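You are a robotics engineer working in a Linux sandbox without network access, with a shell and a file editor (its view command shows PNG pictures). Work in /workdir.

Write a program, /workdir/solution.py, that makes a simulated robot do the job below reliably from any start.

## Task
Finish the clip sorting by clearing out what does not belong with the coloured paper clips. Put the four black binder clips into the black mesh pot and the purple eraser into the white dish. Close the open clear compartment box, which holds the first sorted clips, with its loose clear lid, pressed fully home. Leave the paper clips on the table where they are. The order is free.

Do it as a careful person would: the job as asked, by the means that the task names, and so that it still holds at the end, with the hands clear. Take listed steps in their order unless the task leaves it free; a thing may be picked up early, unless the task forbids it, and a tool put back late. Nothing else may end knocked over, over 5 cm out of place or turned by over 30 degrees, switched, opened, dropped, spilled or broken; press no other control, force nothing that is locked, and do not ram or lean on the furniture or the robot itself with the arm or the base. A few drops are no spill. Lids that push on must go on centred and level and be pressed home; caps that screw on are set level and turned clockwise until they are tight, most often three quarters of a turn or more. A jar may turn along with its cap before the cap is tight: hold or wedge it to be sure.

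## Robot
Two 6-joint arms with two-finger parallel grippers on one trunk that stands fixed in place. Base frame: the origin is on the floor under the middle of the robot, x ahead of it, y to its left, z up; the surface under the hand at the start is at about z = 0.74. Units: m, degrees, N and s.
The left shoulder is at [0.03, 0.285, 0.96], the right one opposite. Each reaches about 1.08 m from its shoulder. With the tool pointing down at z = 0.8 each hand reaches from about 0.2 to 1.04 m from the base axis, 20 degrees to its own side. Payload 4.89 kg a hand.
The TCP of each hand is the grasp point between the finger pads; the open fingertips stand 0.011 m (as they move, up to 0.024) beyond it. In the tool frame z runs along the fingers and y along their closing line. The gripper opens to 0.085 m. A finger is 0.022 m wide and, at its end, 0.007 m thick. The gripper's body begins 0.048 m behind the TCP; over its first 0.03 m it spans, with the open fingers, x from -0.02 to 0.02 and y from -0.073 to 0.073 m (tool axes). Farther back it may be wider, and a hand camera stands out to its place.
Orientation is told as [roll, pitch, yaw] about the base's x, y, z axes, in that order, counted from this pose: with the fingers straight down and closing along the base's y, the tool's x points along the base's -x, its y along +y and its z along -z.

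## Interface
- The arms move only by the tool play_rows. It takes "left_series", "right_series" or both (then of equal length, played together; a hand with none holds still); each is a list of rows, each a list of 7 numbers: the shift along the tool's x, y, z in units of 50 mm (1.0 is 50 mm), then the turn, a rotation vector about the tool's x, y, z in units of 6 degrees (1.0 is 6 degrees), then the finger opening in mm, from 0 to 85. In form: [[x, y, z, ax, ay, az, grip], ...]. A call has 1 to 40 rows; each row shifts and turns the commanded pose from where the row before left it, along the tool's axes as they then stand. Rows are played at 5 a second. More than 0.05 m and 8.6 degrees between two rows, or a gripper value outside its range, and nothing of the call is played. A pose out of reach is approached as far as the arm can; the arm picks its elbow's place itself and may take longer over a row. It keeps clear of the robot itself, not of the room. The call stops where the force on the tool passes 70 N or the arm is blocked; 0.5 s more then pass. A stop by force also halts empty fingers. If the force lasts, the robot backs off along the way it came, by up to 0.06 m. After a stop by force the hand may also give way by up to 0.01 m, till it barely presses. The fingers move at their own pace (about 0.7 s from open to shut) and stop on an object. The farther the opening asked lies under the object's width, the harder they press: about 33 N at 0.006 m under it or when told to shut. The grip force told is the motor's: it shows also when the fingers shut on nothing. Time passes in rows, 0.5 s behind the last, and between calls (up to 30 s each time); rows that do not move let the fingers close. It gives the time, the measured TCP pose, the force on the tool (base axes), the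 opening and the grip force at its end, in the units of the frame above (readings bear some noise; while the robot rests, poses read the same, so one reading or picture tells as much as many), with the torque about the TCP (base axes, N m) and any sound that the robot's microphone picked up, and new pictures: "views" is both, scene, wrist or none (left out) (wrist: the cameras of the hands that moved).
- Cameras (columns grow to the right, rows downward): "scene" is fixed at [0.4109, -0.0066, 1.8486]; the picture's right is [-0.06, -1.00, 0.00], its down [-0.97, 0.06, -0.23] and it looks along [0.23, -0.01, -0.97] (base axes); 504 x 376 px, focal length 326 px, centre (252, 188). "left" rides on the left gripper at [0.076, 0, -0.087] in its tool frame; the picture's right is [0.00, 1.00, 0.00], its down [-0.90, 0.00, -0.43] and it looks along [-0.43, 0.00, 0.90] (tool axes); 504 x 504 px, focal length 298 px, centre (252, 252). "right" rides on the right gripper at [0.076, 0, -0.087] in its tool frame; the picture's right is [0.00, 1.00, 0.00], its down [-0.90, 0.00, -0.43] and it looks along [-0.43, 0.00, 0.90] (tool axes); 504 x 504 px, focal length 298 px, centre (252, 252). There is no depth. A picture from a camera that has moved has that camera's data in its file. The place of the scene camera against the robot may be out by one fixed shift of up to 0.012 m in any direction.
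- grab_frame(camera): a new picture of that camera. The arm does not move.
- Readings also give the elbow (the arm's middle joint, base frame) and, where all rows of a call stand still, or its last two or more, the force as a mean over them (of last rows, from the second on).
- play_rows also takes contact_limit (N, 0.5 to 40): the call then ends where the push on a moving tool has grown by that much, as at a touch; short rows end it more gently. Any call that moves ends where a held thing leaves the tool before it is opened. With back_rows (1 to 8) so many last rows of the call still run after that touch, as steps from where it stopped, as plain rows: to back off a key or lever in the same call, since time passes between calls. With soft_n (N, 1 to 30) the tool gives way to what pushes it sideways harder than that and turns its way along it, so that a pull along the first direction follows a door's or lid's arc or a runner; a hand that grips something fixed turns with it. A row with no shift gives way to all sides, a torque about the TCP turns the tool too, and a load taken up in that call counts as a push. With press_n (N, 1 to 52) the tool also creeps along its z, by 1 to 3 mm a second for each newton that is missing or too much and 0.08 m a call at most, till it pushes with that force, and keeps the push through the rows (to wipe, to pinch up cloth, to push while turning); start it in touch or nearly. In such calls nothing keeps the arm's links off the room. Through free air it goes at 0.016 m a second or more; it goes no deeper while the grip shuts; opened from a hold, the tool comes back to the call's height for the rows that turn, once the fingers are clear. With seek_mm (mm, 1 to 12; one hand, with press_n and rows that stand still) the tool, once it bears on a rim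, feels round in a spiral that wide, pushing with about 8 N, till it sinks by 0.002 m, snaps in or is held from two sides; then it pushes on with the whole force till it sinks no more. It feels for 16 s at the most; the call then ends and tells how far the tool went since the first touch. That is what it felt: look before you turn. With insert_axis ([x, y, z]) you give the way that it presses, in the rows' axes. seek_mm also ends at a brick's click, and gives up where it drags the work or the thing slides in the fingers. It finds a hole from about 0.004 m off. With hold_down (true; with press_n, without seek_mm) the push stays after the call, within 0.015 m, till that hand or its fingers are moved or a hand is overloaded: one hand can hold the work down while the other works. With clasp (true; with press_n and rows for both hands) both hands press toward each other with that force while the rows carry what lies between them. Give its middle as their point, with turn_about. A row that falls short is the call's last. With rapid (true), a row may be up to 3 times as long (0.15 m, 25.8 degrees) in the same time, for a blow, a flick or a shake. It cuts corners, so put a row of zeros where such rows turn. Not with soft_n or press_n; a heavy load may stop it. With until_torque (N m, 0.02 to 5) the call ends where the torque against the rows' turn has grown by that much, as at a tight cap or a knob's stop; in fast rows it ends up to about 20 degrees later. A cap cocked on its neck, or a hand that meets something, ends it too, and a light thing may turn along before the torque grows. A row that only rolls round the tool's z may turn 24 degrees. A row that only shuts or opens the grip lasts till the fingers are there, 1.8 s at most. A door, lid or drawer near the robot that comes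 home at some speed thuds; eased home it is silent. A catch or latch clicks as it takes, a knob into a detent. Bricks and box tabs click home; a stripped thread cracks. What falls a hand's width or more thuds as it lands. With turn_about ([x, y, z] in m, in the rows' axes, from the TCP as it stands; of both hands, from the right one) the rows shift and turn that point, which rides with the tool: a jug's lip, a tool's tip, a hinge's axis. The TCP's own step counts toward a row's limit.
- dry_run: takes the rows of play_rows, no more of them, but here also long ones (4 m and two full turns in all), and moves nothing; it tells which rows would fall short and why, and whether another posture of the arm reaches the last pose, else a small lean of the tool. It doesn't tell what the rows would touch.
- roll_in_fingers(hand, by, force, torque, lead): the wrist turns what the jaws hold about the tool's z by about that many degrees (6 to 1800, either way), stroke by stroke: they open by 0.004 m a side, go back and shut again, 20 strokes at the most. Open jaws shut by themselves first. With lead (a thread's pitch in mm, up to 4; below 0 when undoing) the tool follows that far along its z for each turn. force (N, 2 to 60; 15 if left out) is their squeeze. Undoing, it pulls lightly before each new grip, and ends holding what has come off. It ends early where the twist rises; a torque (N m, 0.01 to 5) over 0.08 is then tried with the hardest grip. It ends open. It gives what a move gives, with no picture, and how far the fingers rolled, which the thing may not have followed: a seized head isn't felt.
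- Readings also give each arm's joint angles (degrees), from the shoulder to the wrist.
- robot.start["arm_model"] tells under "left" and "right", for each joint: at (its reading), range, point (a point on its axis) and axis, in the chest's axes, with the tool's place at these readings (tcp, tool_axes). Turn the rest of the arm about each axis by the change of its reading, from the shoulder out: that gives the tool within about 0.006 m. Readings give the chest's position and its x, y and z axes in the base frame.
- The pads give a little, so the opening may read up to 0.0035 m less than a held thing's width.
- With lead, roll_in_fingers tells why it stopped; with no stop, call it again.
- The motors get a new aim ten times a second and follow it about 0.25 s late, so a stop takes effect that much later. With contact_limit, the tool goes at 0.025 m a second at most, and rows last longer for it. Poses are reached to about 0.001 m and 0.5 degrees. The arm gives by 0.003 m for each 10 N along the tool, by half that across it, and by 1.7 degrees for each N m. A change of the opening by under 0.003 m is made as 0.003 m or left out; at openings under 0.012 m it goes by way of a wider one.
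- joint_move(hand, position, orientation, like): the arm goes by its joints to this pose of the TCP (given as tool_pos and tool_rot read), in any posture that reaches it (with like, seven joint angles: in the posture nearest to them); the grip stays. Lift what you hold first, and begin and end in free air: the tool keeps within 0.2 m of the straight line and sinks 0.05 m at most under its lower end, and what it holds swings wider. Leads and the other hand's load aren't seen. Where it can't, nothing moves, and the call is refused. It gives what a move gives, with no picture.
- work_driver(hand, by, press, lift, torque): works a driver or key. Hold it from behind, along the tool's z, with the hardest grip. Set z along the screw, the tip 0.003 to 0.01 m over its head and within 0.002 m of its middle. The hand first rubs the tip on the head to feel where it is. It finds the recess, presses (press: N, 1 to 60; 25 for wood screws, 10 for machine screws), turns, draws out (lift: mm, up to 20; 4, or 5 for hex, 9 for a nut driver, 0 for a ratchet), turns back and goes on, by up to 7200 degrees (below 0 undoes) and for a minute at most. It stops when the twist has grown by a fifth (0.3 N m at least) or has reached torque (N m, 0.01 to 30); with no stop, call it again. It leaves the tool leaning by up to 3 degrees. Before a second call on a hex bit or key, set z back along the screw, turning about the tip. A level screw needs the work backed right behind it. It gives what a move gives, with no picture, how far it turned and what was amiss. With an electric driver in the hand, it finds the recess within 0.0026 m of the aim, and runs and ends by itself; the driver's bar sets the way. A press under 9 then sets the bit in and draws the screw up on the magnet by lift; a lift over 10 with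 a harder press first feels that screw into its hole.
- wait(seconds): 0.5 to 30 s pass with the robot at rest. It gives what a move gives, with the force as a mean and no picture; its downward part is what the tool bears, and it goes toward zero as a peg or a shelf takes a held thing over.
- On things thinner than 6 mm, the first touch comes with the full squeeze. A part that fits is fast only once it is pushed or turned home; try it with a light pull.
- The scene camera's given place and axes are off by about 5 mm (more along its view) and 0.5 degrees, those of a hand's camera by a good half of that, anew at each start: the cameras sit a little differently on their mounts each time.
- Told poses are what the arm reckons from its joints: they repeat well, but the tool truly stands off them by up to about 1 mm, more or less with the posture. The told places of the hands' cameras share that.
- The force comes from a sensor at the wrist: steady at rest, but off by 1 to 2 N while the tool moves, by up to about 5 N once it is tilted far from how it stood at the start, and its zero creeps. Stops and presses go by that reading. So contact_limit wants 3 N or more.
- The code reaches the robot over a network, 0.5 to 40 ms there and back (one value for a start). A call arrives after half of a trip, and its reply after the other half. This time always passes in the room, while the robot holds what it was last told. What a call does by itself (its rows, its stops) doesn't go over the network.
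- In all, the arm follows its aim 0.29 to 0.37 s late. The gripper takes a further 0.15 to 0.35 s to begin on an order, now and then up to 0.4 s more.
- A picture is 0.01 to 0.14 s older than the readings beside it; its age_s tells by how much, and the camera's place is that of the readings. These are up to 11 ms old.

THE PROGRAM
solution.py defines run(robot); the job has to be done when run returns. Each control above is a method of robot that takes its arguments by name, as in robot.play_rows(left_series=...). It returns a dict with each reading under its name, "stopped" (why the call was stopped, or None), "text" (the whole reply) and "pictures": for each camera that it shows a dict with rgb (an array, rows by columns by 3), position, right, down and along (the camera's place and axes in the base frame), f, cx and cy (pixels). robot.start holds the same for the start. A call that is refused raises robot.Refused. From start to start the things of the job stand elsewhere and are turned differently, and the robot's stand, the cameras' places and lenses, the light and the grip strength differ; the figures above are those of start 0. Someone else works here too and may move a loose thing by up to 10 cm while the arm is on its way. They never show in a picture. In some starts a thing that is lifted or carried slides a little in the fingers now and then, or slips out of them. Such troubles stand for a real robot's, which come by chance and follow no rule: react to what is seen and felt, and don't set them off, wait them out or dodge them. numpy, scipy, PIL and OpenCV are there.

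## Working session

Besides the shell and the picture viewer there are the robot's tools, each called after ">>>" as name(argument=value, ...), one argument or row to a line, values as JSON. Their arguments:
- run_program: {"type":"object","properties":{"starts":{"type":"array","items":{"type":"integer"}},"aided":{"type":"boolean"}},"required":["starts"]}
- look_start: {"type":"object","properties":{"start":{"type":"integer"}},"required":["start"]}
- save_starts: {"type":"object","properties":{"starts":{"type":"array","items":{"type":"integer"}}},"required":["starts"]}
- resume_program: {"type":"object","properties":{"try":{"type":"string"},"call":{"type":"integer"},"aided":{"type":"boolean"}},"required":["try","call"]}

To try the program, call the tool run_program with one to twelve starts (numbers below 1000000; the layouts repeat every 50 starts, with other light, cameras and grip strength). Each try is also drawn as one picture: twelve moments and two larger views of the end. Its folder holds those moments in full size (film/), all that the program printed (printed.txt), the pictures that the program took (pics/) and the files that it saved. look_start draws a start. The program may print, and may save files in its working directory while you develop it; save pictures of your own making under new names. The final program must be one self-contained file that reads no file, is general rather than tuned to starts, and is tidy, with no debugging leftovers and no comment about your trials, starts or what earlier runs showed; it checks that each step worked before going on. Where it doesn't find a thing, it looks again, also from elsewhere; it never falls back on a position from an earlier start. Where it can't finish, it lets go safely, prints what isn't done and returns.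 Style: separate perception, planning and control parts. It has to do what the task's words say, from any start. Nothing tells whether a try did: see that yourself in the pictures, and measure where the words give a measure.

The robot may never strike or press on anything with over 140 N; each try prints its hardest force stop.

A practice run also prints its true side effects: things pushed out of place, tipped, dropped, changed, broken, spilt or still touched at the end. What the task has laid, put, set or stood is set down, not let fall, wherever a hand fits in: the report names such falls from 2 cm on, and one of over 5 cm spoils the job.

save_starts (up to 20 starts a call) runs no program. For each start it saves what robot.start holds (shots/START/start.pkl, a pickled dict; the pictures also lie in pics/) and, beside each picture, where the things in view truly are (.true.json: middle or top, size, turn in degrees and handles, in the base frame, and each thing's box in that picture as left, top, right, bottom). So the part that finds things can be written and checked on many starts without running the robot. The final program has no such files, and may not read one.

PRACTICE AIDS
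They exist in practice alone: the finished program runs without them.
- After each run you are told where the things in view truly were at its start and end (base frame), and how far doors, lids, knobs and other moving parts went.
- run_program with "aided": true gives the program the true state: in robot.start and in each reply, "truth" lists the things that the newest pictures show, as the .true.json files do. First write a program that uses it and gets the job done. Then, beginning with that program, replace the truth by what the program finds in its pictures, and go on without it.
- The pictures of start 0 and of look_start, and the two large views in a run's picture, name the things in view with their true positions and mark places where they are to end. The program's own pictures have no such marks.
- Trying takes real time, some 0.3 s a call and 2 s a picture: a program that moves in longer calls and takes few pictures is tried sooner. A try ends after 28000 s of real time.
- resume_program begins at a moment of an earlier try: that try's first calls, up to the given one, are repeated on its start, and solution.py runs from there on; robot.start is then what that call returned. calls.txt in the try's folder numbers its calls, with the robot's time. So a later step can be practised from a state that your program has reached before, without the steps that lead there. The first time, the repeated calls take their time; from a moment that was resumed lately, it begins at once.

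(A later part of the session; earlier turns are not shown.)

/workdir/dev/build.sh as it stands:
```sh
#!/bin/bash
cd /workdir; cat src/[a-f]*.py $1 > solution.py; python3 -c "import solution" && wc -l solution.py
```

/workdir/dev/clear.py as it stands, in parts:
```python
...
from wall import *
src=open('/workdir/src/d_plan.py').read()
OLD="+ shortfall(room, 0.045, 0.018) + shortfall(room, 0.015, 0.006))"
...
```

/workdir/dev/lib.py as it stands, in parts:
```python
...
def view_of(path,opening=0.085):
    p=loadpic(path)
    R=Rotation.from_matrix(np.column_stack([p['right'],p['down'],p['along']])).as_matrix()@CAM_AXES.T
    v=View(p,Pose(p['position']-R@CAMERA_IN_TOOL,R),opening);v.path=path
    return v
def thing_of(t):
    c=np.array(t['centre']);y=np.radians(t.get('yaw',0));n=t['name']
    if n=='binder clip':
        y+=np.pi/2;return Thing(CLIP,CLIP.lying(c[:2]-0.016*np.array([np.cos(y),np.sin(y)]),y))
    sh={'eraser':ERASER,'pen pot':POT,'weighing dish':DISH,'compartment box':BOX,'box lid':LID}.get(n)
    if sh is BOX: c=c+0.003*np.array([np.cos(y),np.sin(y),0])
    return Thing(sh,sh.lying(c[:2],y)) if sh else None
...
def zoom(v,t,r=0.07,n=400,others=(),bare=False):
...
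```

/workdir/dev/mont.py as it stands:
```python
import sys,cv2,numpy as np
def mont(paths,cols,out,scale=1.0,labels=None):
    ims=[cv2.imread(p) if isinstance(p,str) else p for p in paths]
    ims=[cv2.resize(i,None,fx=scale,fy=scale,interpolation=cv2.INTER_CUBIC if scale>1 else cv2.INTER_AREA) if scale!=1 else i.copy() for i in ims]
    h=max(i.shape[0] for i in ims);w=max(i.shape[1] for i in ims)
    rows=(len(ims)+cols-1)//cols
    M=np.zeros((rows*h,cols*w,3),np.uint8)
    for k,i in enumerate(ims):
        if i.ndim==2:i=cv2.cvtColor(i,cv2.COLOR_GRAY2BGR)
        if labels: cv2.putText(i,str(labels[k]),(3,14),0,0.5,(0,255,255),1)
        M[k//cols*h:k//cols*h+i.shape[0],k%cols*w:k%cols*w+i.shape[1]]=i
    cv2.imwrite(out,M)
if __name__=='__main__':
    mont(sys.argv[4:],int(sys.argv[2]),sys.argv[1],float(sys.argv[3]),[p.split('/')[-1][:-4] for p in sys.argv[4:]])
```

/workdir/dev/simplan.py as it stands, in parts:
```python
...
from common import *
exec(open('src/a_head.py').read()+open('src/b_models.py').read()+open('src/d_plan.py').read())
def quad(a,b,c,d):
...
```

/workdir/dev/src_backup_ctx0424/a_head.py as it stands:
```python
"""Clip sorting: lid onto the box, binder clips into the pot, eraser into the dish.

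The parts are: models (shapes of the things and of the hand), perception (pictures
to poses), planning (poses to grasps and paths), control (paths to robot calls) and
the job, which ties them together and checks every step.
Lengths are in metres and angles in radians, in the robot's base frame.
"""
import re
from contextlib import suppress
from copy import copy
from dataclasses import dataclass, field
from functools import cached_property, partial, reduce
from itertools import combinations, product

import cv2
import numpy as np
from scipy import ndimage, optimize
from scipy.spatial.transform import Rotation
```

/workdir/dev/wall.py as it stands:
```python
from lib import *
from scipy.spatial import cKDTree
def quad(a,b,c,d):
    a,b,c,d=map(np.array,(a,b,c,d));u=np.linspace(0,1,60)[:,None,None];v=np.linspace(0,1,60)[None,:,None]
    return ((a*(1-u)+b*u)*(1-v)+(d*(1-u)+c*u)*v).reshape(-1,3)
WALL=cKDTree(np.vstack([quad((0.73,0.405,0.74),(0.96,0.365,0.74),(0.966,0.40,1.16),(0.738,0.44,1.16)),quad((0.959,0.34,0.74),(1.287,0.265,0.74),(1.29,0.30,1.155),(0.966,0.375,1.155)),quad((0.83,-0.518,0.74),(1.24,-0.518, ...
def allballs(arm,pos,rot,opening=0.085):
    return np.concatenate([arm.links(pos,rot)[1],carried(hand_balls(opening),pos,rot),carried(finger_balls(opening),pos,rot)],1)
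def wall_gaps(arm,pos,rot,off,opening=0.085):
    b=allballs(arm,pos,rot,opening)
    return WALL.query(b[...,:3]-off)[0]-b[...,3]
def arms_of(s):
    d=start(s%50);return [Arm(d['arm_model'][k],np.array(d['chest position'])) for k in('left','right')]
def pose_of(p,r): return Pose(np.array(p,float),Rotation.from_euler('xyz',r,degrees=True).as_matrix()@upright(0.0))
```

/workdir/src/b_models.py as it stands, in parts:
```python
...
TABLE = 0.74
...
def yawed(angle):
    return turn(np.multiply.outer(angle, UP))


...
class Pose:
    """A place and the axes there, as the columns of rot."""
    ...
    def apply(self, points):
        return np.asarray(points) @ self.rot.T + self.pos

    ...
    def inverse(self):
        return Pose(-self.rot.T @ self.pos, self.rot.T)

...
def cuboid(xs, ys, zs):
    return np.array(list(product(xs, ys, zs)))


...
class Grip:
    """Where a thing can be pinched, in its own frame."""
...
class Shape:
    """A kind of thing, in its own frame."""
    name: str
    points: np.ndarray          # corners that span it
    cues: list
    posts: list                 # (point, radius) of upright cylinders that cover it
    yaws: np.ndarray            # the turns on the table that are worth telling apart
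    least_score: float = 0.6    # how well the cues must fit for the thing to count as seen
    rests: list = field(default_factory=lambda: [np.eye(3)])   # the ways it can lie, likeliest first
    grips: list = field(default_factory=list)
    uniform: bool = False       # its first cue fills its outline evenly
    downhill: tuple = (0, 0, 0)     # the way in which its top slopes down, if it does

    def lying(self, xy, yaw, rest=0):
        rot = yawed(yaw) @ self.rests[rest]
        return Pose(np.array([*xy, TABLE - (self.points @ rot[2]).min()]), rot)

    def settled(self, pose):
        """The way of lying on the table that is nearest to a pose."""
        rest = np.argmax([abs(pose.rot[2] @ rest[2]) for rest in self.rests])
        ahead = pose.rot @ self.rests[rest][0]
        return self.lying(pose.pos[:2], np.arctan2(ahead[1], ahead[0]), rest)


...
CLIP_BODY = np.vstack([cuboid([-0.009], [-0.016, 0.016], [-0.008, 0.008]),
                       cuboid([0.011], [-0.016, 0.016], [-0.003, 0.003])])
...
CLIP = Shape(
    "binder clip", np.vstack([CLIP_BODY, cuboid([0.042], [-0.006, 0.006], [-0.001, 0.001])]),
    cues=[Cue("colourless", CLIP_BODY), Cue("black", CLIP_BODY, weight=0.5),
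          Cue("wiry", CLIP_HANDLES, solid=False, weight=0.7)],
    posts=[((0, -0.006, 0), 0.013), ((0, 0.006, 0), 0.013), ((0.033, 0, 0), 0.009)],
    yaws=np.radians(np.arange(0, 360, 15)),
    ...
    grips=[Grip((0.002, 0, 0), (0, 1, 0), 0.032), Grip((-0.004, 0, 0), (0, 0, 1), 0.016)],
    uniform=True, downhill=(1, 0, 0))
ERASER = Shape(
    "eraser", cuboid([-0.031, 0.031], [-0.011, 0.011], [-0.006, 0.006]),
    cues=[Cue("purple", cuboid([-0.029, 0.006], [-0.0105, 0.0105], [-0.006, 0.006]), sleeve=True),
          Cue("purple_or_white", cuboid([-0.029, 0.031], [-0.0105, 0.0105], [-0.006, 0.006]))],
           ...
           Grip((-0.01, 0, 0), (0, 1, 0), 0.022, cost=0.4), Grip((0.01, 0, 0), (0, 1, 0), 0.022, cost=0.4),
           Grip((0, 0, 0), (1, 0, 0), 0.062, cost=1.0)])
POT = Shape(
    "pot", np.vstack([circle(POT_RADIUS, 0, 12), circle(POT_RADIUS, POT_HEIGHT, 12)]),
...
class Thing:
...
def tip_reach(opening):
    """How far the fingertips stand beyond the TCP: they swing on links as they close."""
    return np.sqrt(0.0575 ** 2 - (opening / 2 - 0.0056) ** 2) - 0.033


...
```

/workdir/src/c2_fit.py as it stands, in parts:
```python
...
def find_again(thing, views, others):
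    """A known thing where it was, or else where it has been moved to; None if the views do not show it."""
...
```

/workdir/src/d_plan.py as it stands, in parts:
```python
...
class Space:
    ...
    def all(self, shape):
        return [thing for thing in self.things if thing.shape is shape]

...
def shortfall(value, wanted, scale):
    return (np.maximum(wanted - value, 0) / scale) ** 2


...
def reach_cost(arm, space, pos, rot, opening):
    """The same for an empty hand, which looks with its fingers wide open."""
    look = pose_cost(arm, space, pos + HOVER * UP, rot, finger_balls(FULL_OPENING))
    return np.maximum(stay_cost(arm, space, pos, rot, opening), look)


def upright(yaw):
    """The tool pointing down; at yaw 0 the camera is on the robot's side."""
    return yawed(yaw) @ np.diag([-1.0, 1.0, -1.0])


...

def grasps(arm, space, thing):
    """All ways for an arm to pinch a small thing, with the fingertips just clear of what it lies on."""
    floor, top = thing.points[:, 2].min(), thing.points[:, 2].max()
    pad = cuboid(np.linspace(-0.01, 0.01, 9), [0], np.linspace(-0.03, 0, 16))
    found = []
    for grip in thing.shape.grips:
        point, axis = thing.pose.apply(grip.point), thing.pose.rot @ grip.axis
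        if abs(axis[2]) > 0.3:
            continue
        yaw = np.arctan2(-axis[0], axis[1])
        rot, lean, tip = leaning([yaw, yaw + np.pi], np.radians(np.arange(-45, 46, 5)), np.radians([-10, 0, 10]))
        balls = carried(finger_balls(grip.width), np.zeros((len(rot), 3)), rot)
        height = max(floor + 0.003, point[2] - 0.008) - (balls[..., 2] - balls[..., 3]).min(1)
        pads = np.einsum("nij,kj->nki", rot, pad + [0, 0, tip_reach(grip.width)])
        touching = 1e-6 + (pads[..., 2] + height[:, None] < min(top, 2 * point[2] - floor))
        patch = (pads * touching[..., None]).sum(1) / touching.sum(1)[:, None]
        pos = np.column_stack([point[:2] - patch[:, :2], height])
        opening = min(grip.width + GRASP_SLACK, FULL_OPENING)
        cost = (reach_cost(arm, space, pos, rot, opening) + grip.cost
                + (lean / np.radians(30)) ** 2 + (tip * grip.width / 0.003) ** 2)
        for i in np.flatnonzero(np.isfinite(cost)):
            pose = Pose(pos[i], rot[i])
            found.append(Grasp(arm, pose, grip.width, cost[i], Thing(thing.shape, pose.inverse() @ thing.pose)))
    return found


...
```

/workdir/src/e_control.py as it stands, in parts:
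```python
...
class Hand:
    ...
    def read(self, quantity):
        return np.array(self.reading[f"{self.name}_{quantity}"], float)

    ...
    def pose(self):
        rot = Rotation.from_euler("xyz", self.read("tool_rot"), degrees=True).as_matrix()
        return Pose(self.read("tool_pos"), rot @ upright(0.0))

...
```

>>> resume_program(
  try="049_start305",
  call=119,
  aided=true,
)

```text
start 305: the program ran to its end; ended at 280 s after 1 calls; force stops 0; side effects: binder clip is still touched; picture: runs/055_start305/film.png
truly, at the start (base frame, m): compartment box middle [0.49, 0.053, 0.75], turned -90.0 degrees; binder clip middle [0.907, -0.124, 0.748], turned -42.0 degrees; pen pot middle [0.494, -0.271, 0.789], turned 116.0 degrees; binder clip middle [0.806, -0.081, 0.748], turned 123.0 degrees; binder clip middle [0.85, 0.18, 0.748], turned -149.0 degrees; binder clip middle [0.613, -0.03, 0.748], turned 21.0 degrees; eraser middle [0.724, -0.094, 0.746], turned -2.0 degrees; weighing dish middle [1.042, -0.246, 0.752], turned 127.0 degrees; tare key middle [0.718, -0.375, 0.757], slid to -0.0 (shut 0.0, open 0.002); power key middle [0.718, -0.295, 0.757], slid to -0.0 (shut 0.0, open 0.002); counting scale middle [0.76, -0.335, 0.751], turned -90.0 degrees; pick-up magnet middle [0.75, -0.56, 0.77], turned -90.0 degrees; paper clip middle [0.503, 0.08, 0.743], turned -90.0 degrees; paper clip middle [0.477, 0.081, 0.743], turned -90.0 degrees; box lid middle [0.54, -0.11, 0.743], turned -90.0 degrees; paper clip middle [0.503, 0.019, 0.743], turned -90.0 degrees
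truly, at the end (base frame, m): compartment box middle [0.495, 0.048, 0.75], turned -90.0 degrees; binder clip middle [0.496, -0.263, 0.77], turned -45.0 degrees; pen pot middle [0.495, -0.272, 0.789], turned 116.0 degrees; binder clip middle [0.49, -0.26, 0.757], turned 96.0 degrees; binder clip middle [0.855, 0.184, 0.748], turned -145.0 degrees; binder clip middle [0.496, -0.266, 0.752], turned -3.0 degrees; eraser middle [0.724, -0.094, 0.746], turned -2.0 degrees; weighing dish middle [1.042, -0.246, 0.752], turned 127.0 degrees; outer white lead middle [0.868, 0.355, 0.743]; inner white lead middle [0.858, 0.377, 0.743]; artificial grass plant middle [1.16, 0.087, 0.82], turned -90.0 degrees; blue-edged board middle [1.137, 0.275, 0.948], turned to 0.0 degrees (shut 4.0, open -50.0); box lid middle [0.495, 0.045, 0.76], turned -90.0 degrees
truly, parts that move: tare key slides from 0 (shut) to 2 (open) mm: -0 at the start, -0 to -0 on the way, -0 at the end; power key slides from 0 (shut) to 2 (open) mm: -0 at the start, -0 to -0 on the way, -0 at the end; blue-edged board turns from 4 (shut) to -50 (open) degrees: 0 at the start, 0 to 0 on the way, 0 at the end
[0.8436 0.1838 0.7723] [ 11.7  29.7 -53.7] F [-0.1 -0.4  1.9] w 0.0232 None
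[{'name': 'binder clip', 'centre': [0.855, 0.184, 0.748], 'size': [0.032, 0.053, 0.017], 'yaw': -145.0, 'tilt': 0, 'foot_top_z': [0.74, 0.757]}]
```

```bash
cd /workdir/dev; cat ../src/c2_fit.py; cat > t49.py <<'E'
from lib import *
v=view_of('/workdir/runs/049_start305/pics/140_left.png')
t=thing_of(dict(name='binder clip',centre=[0.85,0.18,0.748],yaw=-149))
print(t.xy)
f=find_again(t,[v],[])
print(f.xy,f.score,f.pose.rot.round(2))
cv2.imwrite('/workdir/view/z.png',np.hstack([zoom(v,t,n=500,bare=True),zoom(v,t,n=500),zoom(v,f,n=500)]))
E
python3 t49.py
```

```text
# Offsets across an edge or a thin line, and the weights of what is seen there.
EDGE_PROFILE = np.array([(-0.004, -0.002, -0.0007, 0.0007, 0.002, 0.004), (0.25, 0.35, 0.4, -0.4, -0.35, -0.25)])
LINE_PROFILE = np.array([(-0.0025, -0.0005, 0, 0.0005, 0.0025), (-0.4, 0.25, 0.5, 0.25, -0.4)])
STENCIL_REACH = 40                          # in cells


def probes(cue, pose, camera, count=64):
    """Pixels across the cue's edges or lines, and the weights that make a contrast of what they show."""
    uv = camera.project(pose.apply(cue.shown_to((camera.pose.pos - pose.pos) @ pose.rot)))
    if cue.solid:
        starts = uv[cv2.convexHull(np.float32(uv), returnPoints=False)[:, 0]]
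        steps = np.roll(starts, -1, axis=0) - starts
    else:
        starts, steps = uv[::2], uv[1::2] - uv[::2]
    lengths = np.hypot(*steps.T) + 1e-9
    ends = lengths.cumsum()
    travelled = (np.arange(count) + 0.5) * ends[-1] / count
    piece = np.searchsorted(ends, travelled)
    along = steps[piece] / lengths[piece, None]
    spots = starts[piece] + along * (travelled - ends[piece] + lengths[piece])[:, None]
    offsets, weights = EDGE_PROFILE if cue.solid else LINE_PROFILE
    offsets = offsets * cue.coarseness * max(camera.scale(pose.apply(cue.points[0])), 1000)
    return spots + offsets[:, None, None] * along[:, ::-1] * [1, -1], weights


def agreement(shape, pose, views, shifts=np.zeros((1, 3)), enough=0.3):
    """How much of the shape's cues shows with enough contrast, for each of some small shifts of the pose."""
    contrast = seen = np.zeros(len(shifts))
    for view, cue in product(views, shape.cues):
        uv, weights = probes(cue, pose, view.camera)
        middle = pose.apply(cue.points).mean(0)
        uv = uv + (view.camera.project(middle + shifts) - view.camera.project(middle))[:, None, None]
        clear = sample(view.clear, uv).min(1)
        shown = np.tanh(weights @ sample(getattr(view, cue.evidence), uv) / enough)
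        contrast = contrast + cue.weight * (clear * shown).mean(1)
        seen = seen + cue.weight * clear.mean(1)
    return contrast / np.maximum(seen, 0.6 * sum(cue.weight for cue in shape.cues))


def refine(shape, pose, views, freedoms, stiffness=0.0, evaluations=150):
    """The best pose nearby. Each freedom is a typical shift and turn about the thing's origin."""
    def moved(amounts):
        step = amounts @ freedoms
        return Pose(pose.pos + step[:3], turn(step[3:]) @ pose.rot)

    def misfit(amounts):
        return stiffness * amounts @ amounts - agreement(shape, moved(amounts), views, enough=1.0)[0]

    simplex = np.vstack([np.zeros(len(freedoms)), np.eye(len(freedoms))])
    result = optimize.minimize(misfit, simplex[0], method="Nelder-Mead",
                               options=dict(initial_simplex=simplex, maxfev=evaluations, xatol=0.03, fatol=1e-3))
    return Thing(shape, moved(result.x), agreement(shape, moved(result.x), views)[0])


def sliding(shape, step):
    """The freedoms of a thing that lies on the table."""
    freedoms = np.diag([step, step, 0, 0, 0, step / np.linalg.norm(shape.points[:, :2], axis=1).max()])
    return freedoms[[0, 1, 5] if len(shape.yaws) > 1 else [0, 1]]


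def vetted(thing, views):
    """Caps the score of an evenly filled shape by how much its inside stands out from its surroundings."""
    if thing.shape.uniform and views:
        cue, inside, around = thing.shape.cues[0], [], []
        for view in views:
            outline, scale = np.uint8(view.silhouette(thing.pose.apply(cue.points))), view.camera.scale(thing.pose.pos)
            ring = cv2.dilate(outline, disc(0.009 * scale)) - cv2.dilate(outline, disc(0.003 * scale))
            inside += list(getattr(view, cue.evidence)[view.clear * cv2.erode(outline, disc(0.0015 * scale)) > 0])
            around += list(getattr(view, cue.evidence)[view.clear * ring > 0])
        thing.score = min(thing.score, np.mean(inside or 0) - np.mean(around or 0) + 0.05)
    return thing


def showing(views, shape, pose, count=3):
    """The views that show most of a thing at a pose, and largest."""
    shares = np.array([sample(view.clear, view.camera.project(pose.apply(shape.points))).mean() for view in views])
    worth = shares ** 3 * [view.camera.scale(pose.pos) for view in views]
    return [views[i] for i in np.argsort(-worth)[:count] if shares[i] > 0.2 and worth[i] > 0.3 * worth.max()]


def corroborated(thing, views):
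    """Scores a fit by the three views that show it best, each of which may be out by a little."""
    if len(views) > 1 and thing.score > 0.35:
        shifts = cuboid(*[np.linspace(-0.002, 0.002, 9)] * 2, [0])
        scores = [0.4] * 3
        for view in showing(views, thing.shape, thing.pose, 6):
            fit = Thing(thing.shape, thing.pose, agreement(thing.shape, thing.pose, [view], shifts).max())
            scores.append(vetted(fit, [view]).score)
        thing.score = np.mean(sorted(scores)[-3:])
    return thing


def stencil(cue, pose):
    """What a cue looks like from straight above, as a filter for maps of the table."""
    far_above = Pose(100 * UP, np.array([[0.0, 1, 0], [1, 0, 0], [0, 0, -1]]))
    uv, weights = probes(cue, pose, Camera(far_above, 100 / CELL, np.full(2, STENCIL_REACH)), 256)
    uv = (uv + uv.mean(0)) / 2
    kernel = np.zeros((2 * STENCIL_REACH + 1,) * 2, np.float32)
    np.add.at(kernel, tuple(np.int32(uv.round()).T[::-1]), cue.weight * weights / 256)
    return blur(kernel, 0.7)


def likely_spots(shape, views, window, count):
    """The places in a window of the table where the shape's plan fits best, each with its turns, best first."""
    points, maps = MAP_POINTS[window], []
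    for cue in shape.cues:
        heights = shape.lying((0, 0), 0).apply(cue.points)[:, 2]
        level = points + UP * (0.3 * heights.min() + 0.7 * heights.max() - TABLE)
        seen = sum(view.from_above(view.clear, level) for view in views)
        maps.append(sum(view.from_above(view.clear * getattr(view, cue.evidence), level) for view in views)
                    / np.maximum(seen, 1))
    stencils = np.array([[stencil(cue, shape.lying((0, 0), yaw)) for cue in shape.cues] for yaw in shape.yaws])
    correlate = partial(cv2.filter2D, ddepth=-1, borderType=cv2.BORDER_CONSTANT)
    best = reduce(np.maximum, (sum(correlate(image, kernel=kernel) for image, kernel in zip(maps, kernels))
                               for kernels in stencils))
    peaks = np.argwhere((best == cv2.dilate(best, disc(8))) & (best > 0.02))
    peaks = peaks[np.argsort(-best[tuple(peaks.T)])[:count]]
    padded, size = np.pad(maps, [(0, 0), (STENCIL_REACH,) * 2, (STENCIL_REACH,) * 2]), stencils.shape[-1]
    fits = [(stencils * padded[:, i:i + size, j:j + size]).sum((1, 2, 3)) for i, j in peaks]
    return [(points[i, j, :2], shape.yaws[np.argsort(-fit)]) for (i, j), fit in zip(peaks, fits)]


def best_at(shape, xy, yaws, views, rest=0):
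    """The best fit of a shape about a spot."""
    views = showing(views, shape, shape.lying(xy, yaws[0]))
    shifts = cuboid(*[np.linspace(-0.009, 0.009, 13)] * 2, [0])
    rough = []
    for yaw in yaws:
        pose = shape.lying(xy, yaw, rest)
        scores = agreement(shape, pose, views, shifts)
        rough.append(Thing(shape, pose.shifted(shifts[scores.argmax()]), scores.max()))
    rough.sort(key=lambda thing: -thing.score)
    if rough[0].score < 0.5 * shape.least_score:
        return rough[0]
    return max((vetted(refine(shape, thing.pose, views, sliding(shape, 0.001)), views) for thing in rough[:2]),
               key=lambda thing: thing.score)


def best_rest(shape, xy, yaws, views):
    """The best fit about a spot; the rarer ways of lying are tried where the usual one fits only in part."""
    best = best_at(shape, xy, yaws, views)
    if 0.6 * shape.least_score < best.score < 0.85:
        others = [best_at(shape, best.xy, yaws, views, rest) for rest in range(1, len(shape.rests))]
        best = max([best, *others], key=lambda thing: thing.score + 0.05 * (thing is best))
    return best


def search(shape, views, count, near=None, reach=0.14):
    """Things of a shape in the views, best first: anywhere, or about a place."""
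    window = np.s_[:, :]
    if near is not None:
        first, last = np.int32((near - MAP_CORNER + [[-reach - 0.05], [reach + 0.05]]) / CELL).clip(0)
        window = np.s_[first[0]:last[0], first[1]:last[1]]
    found = [corroborated(best_rest(shape, xy, yaws if shape.grips else yaws[:6], views), views)
             for xy, yaws in likely_spots(shape, views, window, count)]
    distinct = []
    for thing in sorted(found, key=lambda thing: -thing.score):
        if thing.score > shape.least_score and all(thing.distance(other) > 0.02 for other in distinct):
            distinct.append(thing)
    return distinct


def propped_lids(yaw):
    """Places and axes, in the box's frame, of a lid that slopes from its rim to the table or lies on top of it.

    On top, the side that overhangs sinks until the hollow of the lid meets the rim.
    """
    x, y, _ = cuboid(np.arange(-0.099, 0.1, 0.003), np.arange(-0.081, 0.082, 0.003), [0]).T
    beyond = np.column_stack([abs(x) - BOX_LENGTH / 2, abs(y) - BOX_WIDTH / 2])
    out = beyond.max(1).clip(0)
    downhill = np.eye(3)[np.where(out > 0, beyond.argmax(1), 1)] * np.sign(np.column_stack([x, y, 0 * x]))
    reach = abs(downhill @ yawed(yaw)) @ [LID_LENGTH / 2, LID_WIDTH / 2, 0]
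    sunk = LID_DEPTH / (BOX_WIDTH - abs(y).clip(0, 0.02)) * ramp(abs(y), 0.001, 0.005)
    slope = np.where(out > 0, np.arctan2(BOX_HEIGHT - 0.001, out + reach), sunk)
    pos = np.column_stack([x, y, BOX_HEIGHT - 0.0015 - out * np.tan(slope)])
    rot = turn(slope[:, None] * np.cross(UP, downhill)) @ yawed(yaw)
    return pos[out <= reach], rot[out <= reach]


def lid_on_box(box, views):
    """The best fit of a lid that has fallen onto the box."""
    near = showing(views, BOX, box.pose, 6)
    lines = [np.tanh(3 * blur(view.clear * view.light_lines, 0.001 * view.camera.scale(box.pose.pos))) for view in near]
    corners = rectangle(0.095, 0.057, LID_HEIGHT / 2)
    outline = np.linspace(corners[:-1], corners[1:], 8, endpoint=False).reshape(-1, 3)
    rough = []
    for pos, rot in map(propped_lids, LID.yaws):
        points = box.pose.apply(outline @ rot.transpose(0, 2, 1) + pos[:, None])
        scores = sum((view.from_above(image, points).mean(1) for view, image in zip(near, lines)), np.zeros(len(pos)))
        rough += [Thing(LID, box.pose @ Pose(pos[i], rot[i]), scores[i]) for i in np.argsort(-scores)[:60]]
    rough.sort(key=lambda lid: -lid.score)
    fits = []
    while rough and len(fits) < 8:
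        fits.append(refine(LID, rough[0].pose, near, np.diag([0.0015] * 3 + [0.05, 0.03, 0.03]), 0.005, 400))
        rough = [lid for lid in rough if lid.offset(rough[0]) > 0.008]
    return corroborated(max(fits, key=lambda fit: fit.score), views)


def find_again(thing, views, others):
    """A known thing where it was, or else where it has been moved to; None if the views do not show it."""
    shape = thing.shape
    views = [view.without(*others) for view in views]
    there = showing(views, shape, thing.pose)
    stayed = max((vetted(refine(shape, thing.pose.shifted(shift), there, sliding(shape, 0.001)), there)
                  for shift in best_shifts(thing, there, np.eye(3)[:2])), key=lambda fit: fit.score)
    if stayed.score > 0.8:
        return stayed
    moved = [fit for fit in search(shape, views, 4, near=thing.xy) if fit.score > stayed.score + 0.08]
    if moved:
        return moved[0]
    return stayed if stayed.score > shape.least_score - 0.08 else None


def best_shifts(thing, views, axes, reach=0.008):
    """No shift, and the one along the given axes that makes a thing fit best."""
    steps = np.linspace(-reach, reach, 17)
    shifts = np.array(list(product(steps, repeat=len(axes)))) @ axes
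    return [np.zeros(3), shifts[agreement(thing.shape, thing.pose, views, shifts).argmax()]]


def eraser_lies_in(dish, views):
    """Whether the eraser's sleeve shows in the dish, with nothing of it to speak of beyond the rim."""
    offsets = cuboid(*[np.arange(-0.06, 0.06, 0.001)] * 2, [0])
    points = dish.pose.pos + 0.029 * UP + offsets
    inside = np.linalg.norm(offsets, axis=1) < DISH_RADIUS
    for view in showing(views, DISH, dish.pose):
        purple = view.from_above(view.clear * view.purple, points) > 0.5
        if purple[inside].sum() > max(200, 3 * purple[~inside].sum()):
            return True
    return False


def find_in_hand(load, view):
    """How a held thing sits in the fingers now: it can slide along the pads and turn between them."""
    x, y, z = view.tool.rot.T
    held = Thing(load.shape, view.tool @ load.pose)
    none = np.zeros(3)
    freedoms = np.array([[*(0.002 * x), *none], [*(0.001 * y), *none], [*(0.0007 * z), *none],
                         [*none, *(0.02 * y)], [*none, *(0.01 * z)]])
    fits = [refine(held.shape, held.pose.shifted(shift), [view], freedoms, stiffness=0.002, evaluations=250)
            for shift in best_shifts(held, [view], x[None], reach=0.012)]
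    best = max(fits, key=lambda fit: fit.score)
    return Thing(load.shape, view.tool.inverse() @ best.pose, best.score)


[0.84175939 0.19371468]
[0.84280873 0.18843898] 0.901969694435955 [[ 0.5   0.86  0.07]
 [-0.85  0.51 -0.12]
 [-0.14  0.    0.99]]
```

View /workdir/view/z.png

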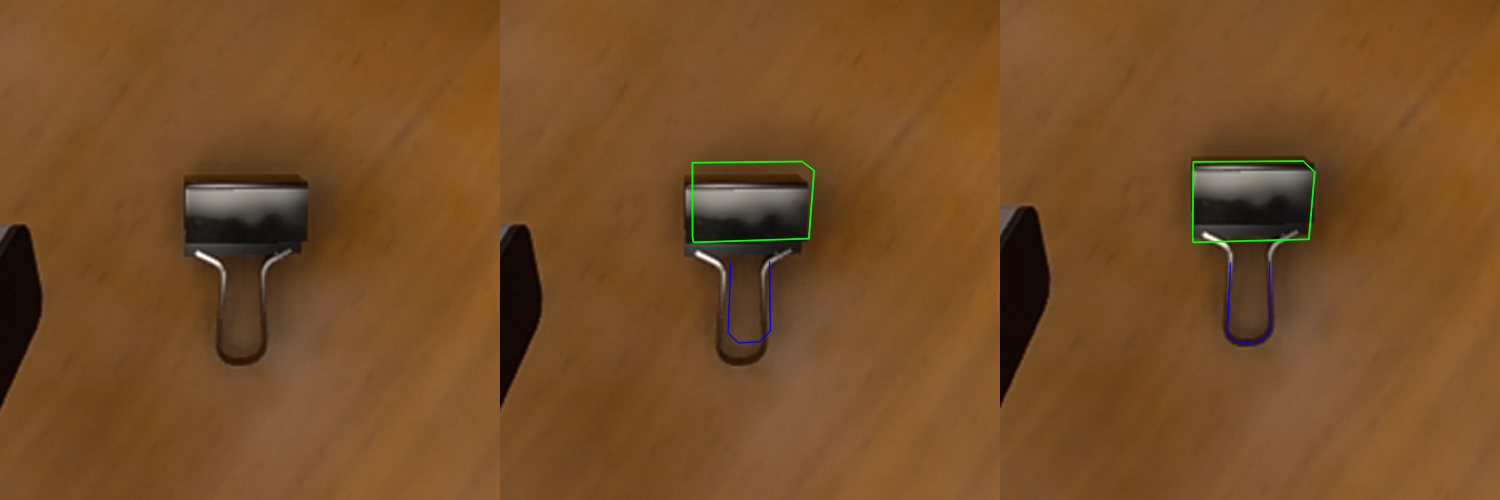

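```bash
cd /workdir/dev; cat > t50.py <<'E'
from lib import *
t=thing_of(dict(name='binder clip',centre=[0.85,0.18,0.748],yaw=-149))
rot=Rotation.from_euler('xyz',[11.6,29.7,-53.7],degrees=True).as_matrix()@upright(0.0)
P=Pose(np.array([0.8437,0.1839,0.7718]),rot)
F=Pose(np.array([*t.xy,TABLE]),yawed(np.radians(-59))).inverse()
print('axis',(F.rot@rot).round(2))
for w in (0.048,0.032,0.023):
  for s in (1,-1):
    c=cuboid([-0.011,0.011],[s*w/2],[tip_reach(w)])
    print(w,s,((F@P).apply(c)*1000).round(1).tolist())
print((F.apply(t.points)*1000).round(1))
E
python3 t50.py; cd ..; grep -h "plan_pick binder" runs/0[23]*/log.txt | sed 's/.*axis//' | head -3; grep -c . runs/03[0-5]*/log.txt | head -30
```

```text
axis [[-0.86  0.01 -0.5 ]
 [-0.08  0.98  0.16]
 [ 0.5   0.17 -0.85]]
0.048 1 [[8.4, 24.5, 12.3], [-10.7, 22.7, 23.2]]
0.048 -1 [[7.9, -22.8, 3.9], [-11.1, -24.6, 14.8]]
0.032 1 [[7.2, 16.9, 9.1], [-11.8, 15.1, 20.0]]
0.032 -1 [[7.0, -14.6, 3.5], [-12.1, -16.4, 14.4]]
0.023 1 [[6.9, 12.6, 7.8], [-12.1, 10.8, 18.7]]
0.023 -1 [[6.7, -10.1, 3.8], [-12.3, -11.8, 14.7]]
[[-10.  -16.    0.2]
 [ -7.8 -16.   16. ]
 [-10.   16.    0.2]
 [ -7.8  16.   16. ]
 [ 10.5 -16.    2.3]
 [ 11.3 -16.    8.3]
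 [ 10.5  16.    2.3]
 [ 11.3  16.    8.3]
 [ 41.4  -6.    0. ]
 [ 41.7  -6.    2. ]
 [ 41.4   6.    0. ]
 [ 41.7   6.    2. ]]
[ 0.  0. -1.] relay None slide None 0.0s
[ 0.  0. -1.] relay None slide None 0.0s
[ 0.  0. -1.] relay None slide None 0.0s
runs/030_start156/log.txt:217
runs/030_start163/log.txt:205
runs/030_start164/log.txt:198
runs/030_start165/log.txt:200
runs/030_start166/log.txt:194
runs/030_start167/log.txt:194
runs/031_start156/log.txt:369
runs/031_start164/log.txt:372
runs/031_start165/log.txt:606
runs/031_start166/log.txt:419
runs/031_start167/log.txt:356
runs/031_start168/log.txt:363
runs/031_start169/log.txt:360
runs/031_start200/log.txt:377
runs/031_start72/log.txt:376
runs/031_start79/log.txt:366
runs/033_start201/log.txt:273
runs/033_start202/log.txt:230
runs/033_start207/log.txt:140
runs/033_start213/log.txt:244
runs/033_start215/log.txt:231
runs/033_start222/log.txt:259
runs/033_start229/log.txt:250
runs/034_start201/log.txt:618
runs/034_start206/log.txt:402
runs/034_start212/log.txt:476
runs/034_start213/log.txt:389
runs/034_start222/log.txt:398
runs/034_start229/log.txt:386
runs/035_start203/log.txt:353
```

```bash
cd /workdir; python3 - <<'E'
def sub(f,a,b):
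    s=open(f).read(); assert s.count(a)==1,(f,a,s.count(a)); open(f,'w').write(s.replace(a,b))
sub('src/a_head.py','''from scipy.spatial.transform import Rotation
''','''from scipy.spatial import ConvexHull
from scipy.spatial.transform import Rotation
''')
sub('src/b_models.py','''    grips: list = field(default_factory=list)
''','''    grips: list = field(default_factory=list)
    body: ConvexHull = None     # the part that the fingers pinch
''')
sub('src/b_models.py','''    uniform=True, downhill=(1, 0, 0))
ERASER = Shape(
    "eraser", cuboid([-0.031, 0.031], [-0.011, 0.011], [-0.006, 0.006]),
''','''    body=ConvexHull(CLIP_BODY), uniform=True, downhill=(1, 0, 0))
ERASER_BODY = cuboid([-0.031, 0.031], [-0.011, 0.011], [-0.006, 0.006])
ERASER = Shape(
    "eraser", ERASER_BODY,
''')
sub('src/b_models.py','''           Grip((0, 0, 0), (1, 0, 0), 0.062, cost=1.0)])
''','''           Grip((0, 0, 0), (1, 0, 0), 0.062, cost=1.0)],
    body=ConvexHull(ERASER_BODY))
''')
sub('src/d_plan.py','''def grasps(arm, space, thing):
''','''def pad_contact(thing, grip, pos, rot):
    """At each tool pose, the area in square millimetres with which the worse placed pad bears on a thing."""
    faces, areas = thing.shape.body.equations, []
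    for side in (-grip.width / 2, grip.width / 2):
        pad = cuboid(np.arange(-10, 11) / 1000, [side], tip_reach(grip.width) - np.arange(0.5, 20) / 1000)
        points = thing.pose.inverse().apply(np.einsum("nij,kj->nki", rot, pad) + pos[:, None])
        areas.append(((points * np.equal(grip.axis, 0)) @ faces[:, :3].T < -faces[:, 3]).all(2).sum(1))
    return np.minimum(*areas)


def grasps(arm, space, thing):
''')
sub('src/d_plan.py','''        cost = (reach_cost(arm, space, pos, rot, opening) + grip.cost
                + (lean / np.radians(30)) ** 2 + (tip * grip.width / 0.003) ** 2)
''','''        cost = (reach_cost(arm, space, pos, rot, opening) + shortfall(pad_contact(thing, grip, pos, rot), 50, 12)
                + grip.cost + (lean / np.radians(30)) ** 2 + (tip * grip.width / 0.003) ** 2)
''')
E
cd dev; cat > t51.py <<'E'
from lib import *
from wall import *
arms=arms_of(5)
_pc=pad_contact
for sh,rest in ((CLIP,0),(CLIP,1),(CLIP,2),(ERASER,0),(ERASER,1)):
    t=Thing(sh,sh.lying((0.7,0.1),0.0,rest))
    def pad_contact(thing,grip,pos,rot):
        t0=time.time();a=_pc(thing,grip,pos,rot);print(sh.name,rest,grip.axis,'%.3fs'%(time.time()-t0));print(a.reshape(2,19,3)[0].T);return a
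    import lib; lib.pad_contact=pad_contact
    lib.reach_cost=lambda *a:0
    lib.grasps(arms[0],None,t)
E
python3 t51.py
```

```text
binder clip 0 (0, 1, 0) 0.009s
[[ 21  20  24  26  28  36  42  46  49  60  48  37  29  23  22  21  19  22
   20]
 [114 113 116 122 128 136 145 157 167 179 173 161 149 139 129 123 117 115
  111]
 [ 21  20  24  26  28  36  42  46  49  60  48  37  29  23  22  21  19  22
   20]]
binder clip 1 (0, 1, 0) 0.008s
[[ 82  81  80  80  78  79  79  86  86  97  86  86  79  79  78  80  80  81
   82]
 [146 148 149 150 154 156 158 161 165 175 165 161 158 156 154 150 149 148
  146]
 [ 82  81  80  80  78  79  79  86  86  97  86  86  79  79  78  80  80  81
   82]]
binder clip 1 (0, 0, 1) 0.009s
[[230 225 230 234 240 246 255 264 275 294 275 264 255 246 240 234 230 225
  230]
 [300 308 310 314 316 321 327 335 346 357 346 335 327 321 316 314 310 308
  300]
 [230 225 230 234 240 246 255 264 275 294 275 264 255 246 240 234 230 225
  230]]
binder clip 2 (0, 0, 1) 0.009s
[[248 250 263 272 280 285 293 298 306 300 313 309 302 303 303 307 310 315
  317]
 [254 264 277 287 294 296 300 302 306 300 315 322 328 334 341 345 351 356
  354]
 [248 250 263 272 280 285 293 298 306 300 313 309 302 303 303 307 310 315
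  317]]
eraser 0 (0, 1, 0) 0.009s
[[ 36  33  36  38  41  47  55  70  81  84  81  70  55  47  41  38  36  33
   36]
 [105 107 113 121 132 142 153 164 177 189 177 164 153 142 132 121 113 107
  105]
 [ 36  33  36  38  41  47  55  70  81  84  81  70  55  47  41  38  36  33
   36]]
eraser 0 (0, 1, 0) 0.009s
[[ 36  33  36  38  41  47  55  70  81  84  81  70  55  47  41  38  36  33
   36]
 [105 107 113 121 132 142 153 164 177 189 177 164 153 142 132 121 113 107
  105]
 [ 36  33  36  38  41  47  55  70  81  84  81  70  55  47  41  38  36  33
   36]]
eraser 0 (0, 1, 0) 0.009s
[[ 36  33  36  38  41  47  55  70  81  84  81  70  55  47  41  38  36  33
   36]
 [105 107 113 121 132 142 153 164 177 189 177 164 153 142 132 121 113 107
  105]
 [ 36  33  36  38  41  47  55  70  81  84  81  70  55  47  41  38  36  33
   36]]
eraser 0 (1, 0, 0) 0.008s
[[  0   0   0   0   0   0   0   0   0   0   0   0   0   0   0   0   0   0
    0]
 [105 107 112 119 128 138 150 164 177 189 177 164 150 138 128 119 112 107
  105]
 [  0   0   0   0   0   0   0   0   0   0   0   0   0   0   0   0   0   0
    0]]
eraser 1 (0, 0, 1) 0.008s
[[300 295 297 300 303 307 315 323 332 336 332 323 315 307 303 300 297 295
  300]
 [342 347 350 354 358 365 371 378 388 399 388 378 371 365 358 354 350 347
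  342]
 [300 295 297 300 303 307 315 323 332 336 332 323 315 307 303 300 297 295
  300]]
eraser 1 (1, 0, 0) 0.008s
[[ 70  72  71  72  71  73  75  79  85  96  85  79  75  73  71  72  71  72
   70]
 [206 209 210 211 211 212 213 216 221 228 221 216 213 212 211 211 210 209
  206]
 [ 70  72  71  72  71  73  75  79  85  96  85  79  75  73  71  72  71  72
   70]]
```

```bash
cd /workdir/dev; time timeout 570 python3 clear.py now > /tmp/clear_v3.txt 2>&1; cat /tmp/clear_v3.txt
```

```text
028_start123 80 L0 | R0 | R0 | L1 | L5>R2
028_start124 64 L0 | R0 | R0 | L0 | L6>R0
028_start125 74 R0 | R0 | R0 | R2 | R1
028_start128 72 L0 | R0 | R0 | L0 | L5~R1
028_start129 60 R0 | R0 | R0 | L0 | R2
028_start151 43 R0 | L0 | R0 | L0 | R0
028_start152 72 R0 | R0 | R0 | L1 | L8>R3
028_start170 85 R0 | R0 | R0 | R0 | L7~R2
028_start176 71 R0 | R0 | R0 | R0 | L9~R3
028_start177 94 R0 | R0 | R0 | R0 | L7~R2
029_start153 70 L0 | R0 | L0 | L1 | L2
029_start154 72 R0 | R0 | R0 | L1 | R1
029_start155 82 R0 | R0 | R0 | R5~L1 | R1
029_start156 54 L0 | L0 | L0 | L0 | R1
029_start157 81 R0 | R0 | R0 | R1 | L5>R0
029_start159 55 R0 | R0 | R0 | L0 | L5>R1
029_start160 78 L0 | L0 | R0 | L1 | R1
029_start161 61 L0 | L0 | R0 | L1 | R1
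029_start162 84 L0 | L0 | L0 | L2 | R0
029_start163 61 R0 | R0 | R0 | L1 | R1
031_start156 67 L0 | L0 | L0 | L1 | R1
031_start164 43 L0 | L0 | R0 | L0 | L2
031_start165 50 R0 | R0 | R0 | L1 | R0
031_start166 75 R0 | R0 | R0 | R3 | R1
031_start167 91 R0 | R1 | R0 | R0 | R1
031_start168 93 R0 | L0 | R0 | R1 | R1
031_start169 75 L0 | R0 | R0 | L1 | R0
031_start200 65 R0 | L0 | L0 | L1 | L9>R0
031_start72 128 R4 | R0 | R0 | R0 | R0
031_start79 80 R0 | R0 | R0 | L0 | R2
035_start203 70 L0 | R0 | L0 | L1 | L2
035_start204 72 R0 | R0 | R0 | L1 | R1
035_start205 96 R0 | R0 | R0 | R5~L1 | R1
035_start208 69 R0 | R0 | R0 | L1 | L5>R1
035_start209 62 R0 | R0 | R0 | L0 | L5>R1
035_start210 72 L0 | L0 | R0 | L1 | R1
035_start211 61 L0 | L0 | R0 | L1 | R6
035_start218 93 R0 | L0 | R0 | R1 | R1
035_start219 73 L0 | R0 | R0 | L1 | R0
035_start220 85 R0 | R0 | R0 | R0 | L7~R2
036_start30 67 R0 | R0 | R0 | R3 | R1
036_start31 129 L0 | L0 | R0 | R0 | R0
036_start32 83 R0 | R0 | R0 | R0 | L3
036_start33 84 R0 | R0 | R0 | R1 | R0
036_start34 83 R0 | R0 | R0 | L1 | R2
036_start35 89 R0 | R0 | R0 | R0 | R1
036_start36 84 R0 | L0 | R0 | L0 | R1
036_start37 55 L0 | R0 | R0 | R2 | R1
036_start38 86 L0 | R0 | R0 | R1 | L2
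036_start39 93 L0 | L0 | R0 | L0 | R1
037_start40 83 L0 | R0 | L0 | L1 | L0
037_start41 67 R0 | R0 | R0 | R1 | L4>R0
037_start42 67 R0 | R0 | R0 | L11~L4 | L5>R1
037_start43 82 L0 | R0 | R1 | L0 | L1
037_start44 46 L0 | L0 | R0 | L1 | L3
037_start45 45 R0 | R0 | R0 | L1 | L16~L7~R2
037_start46 62 L0 | R0 | R0 | L0 | L6>R0
037_start47 82 R0 | R0 | R0 | L0 | R2
037_start48 44 L0 | L0 | R0 | L4 | R1
037_start49 68 L0 | L0 | R0 | L1 | R1
SUM gaps [43. 43. 44. 45. 46. 50. 54. 55. 55. 60. 61. 61.] relays,slides,fails [11. 10.  0.]
real	6m5.549s
user	6m4.982s
sys	0m0.483s
```

```bash
cd /workdir; dev/build.sh dev/trace.py
```

```text
1815 solution.py
```

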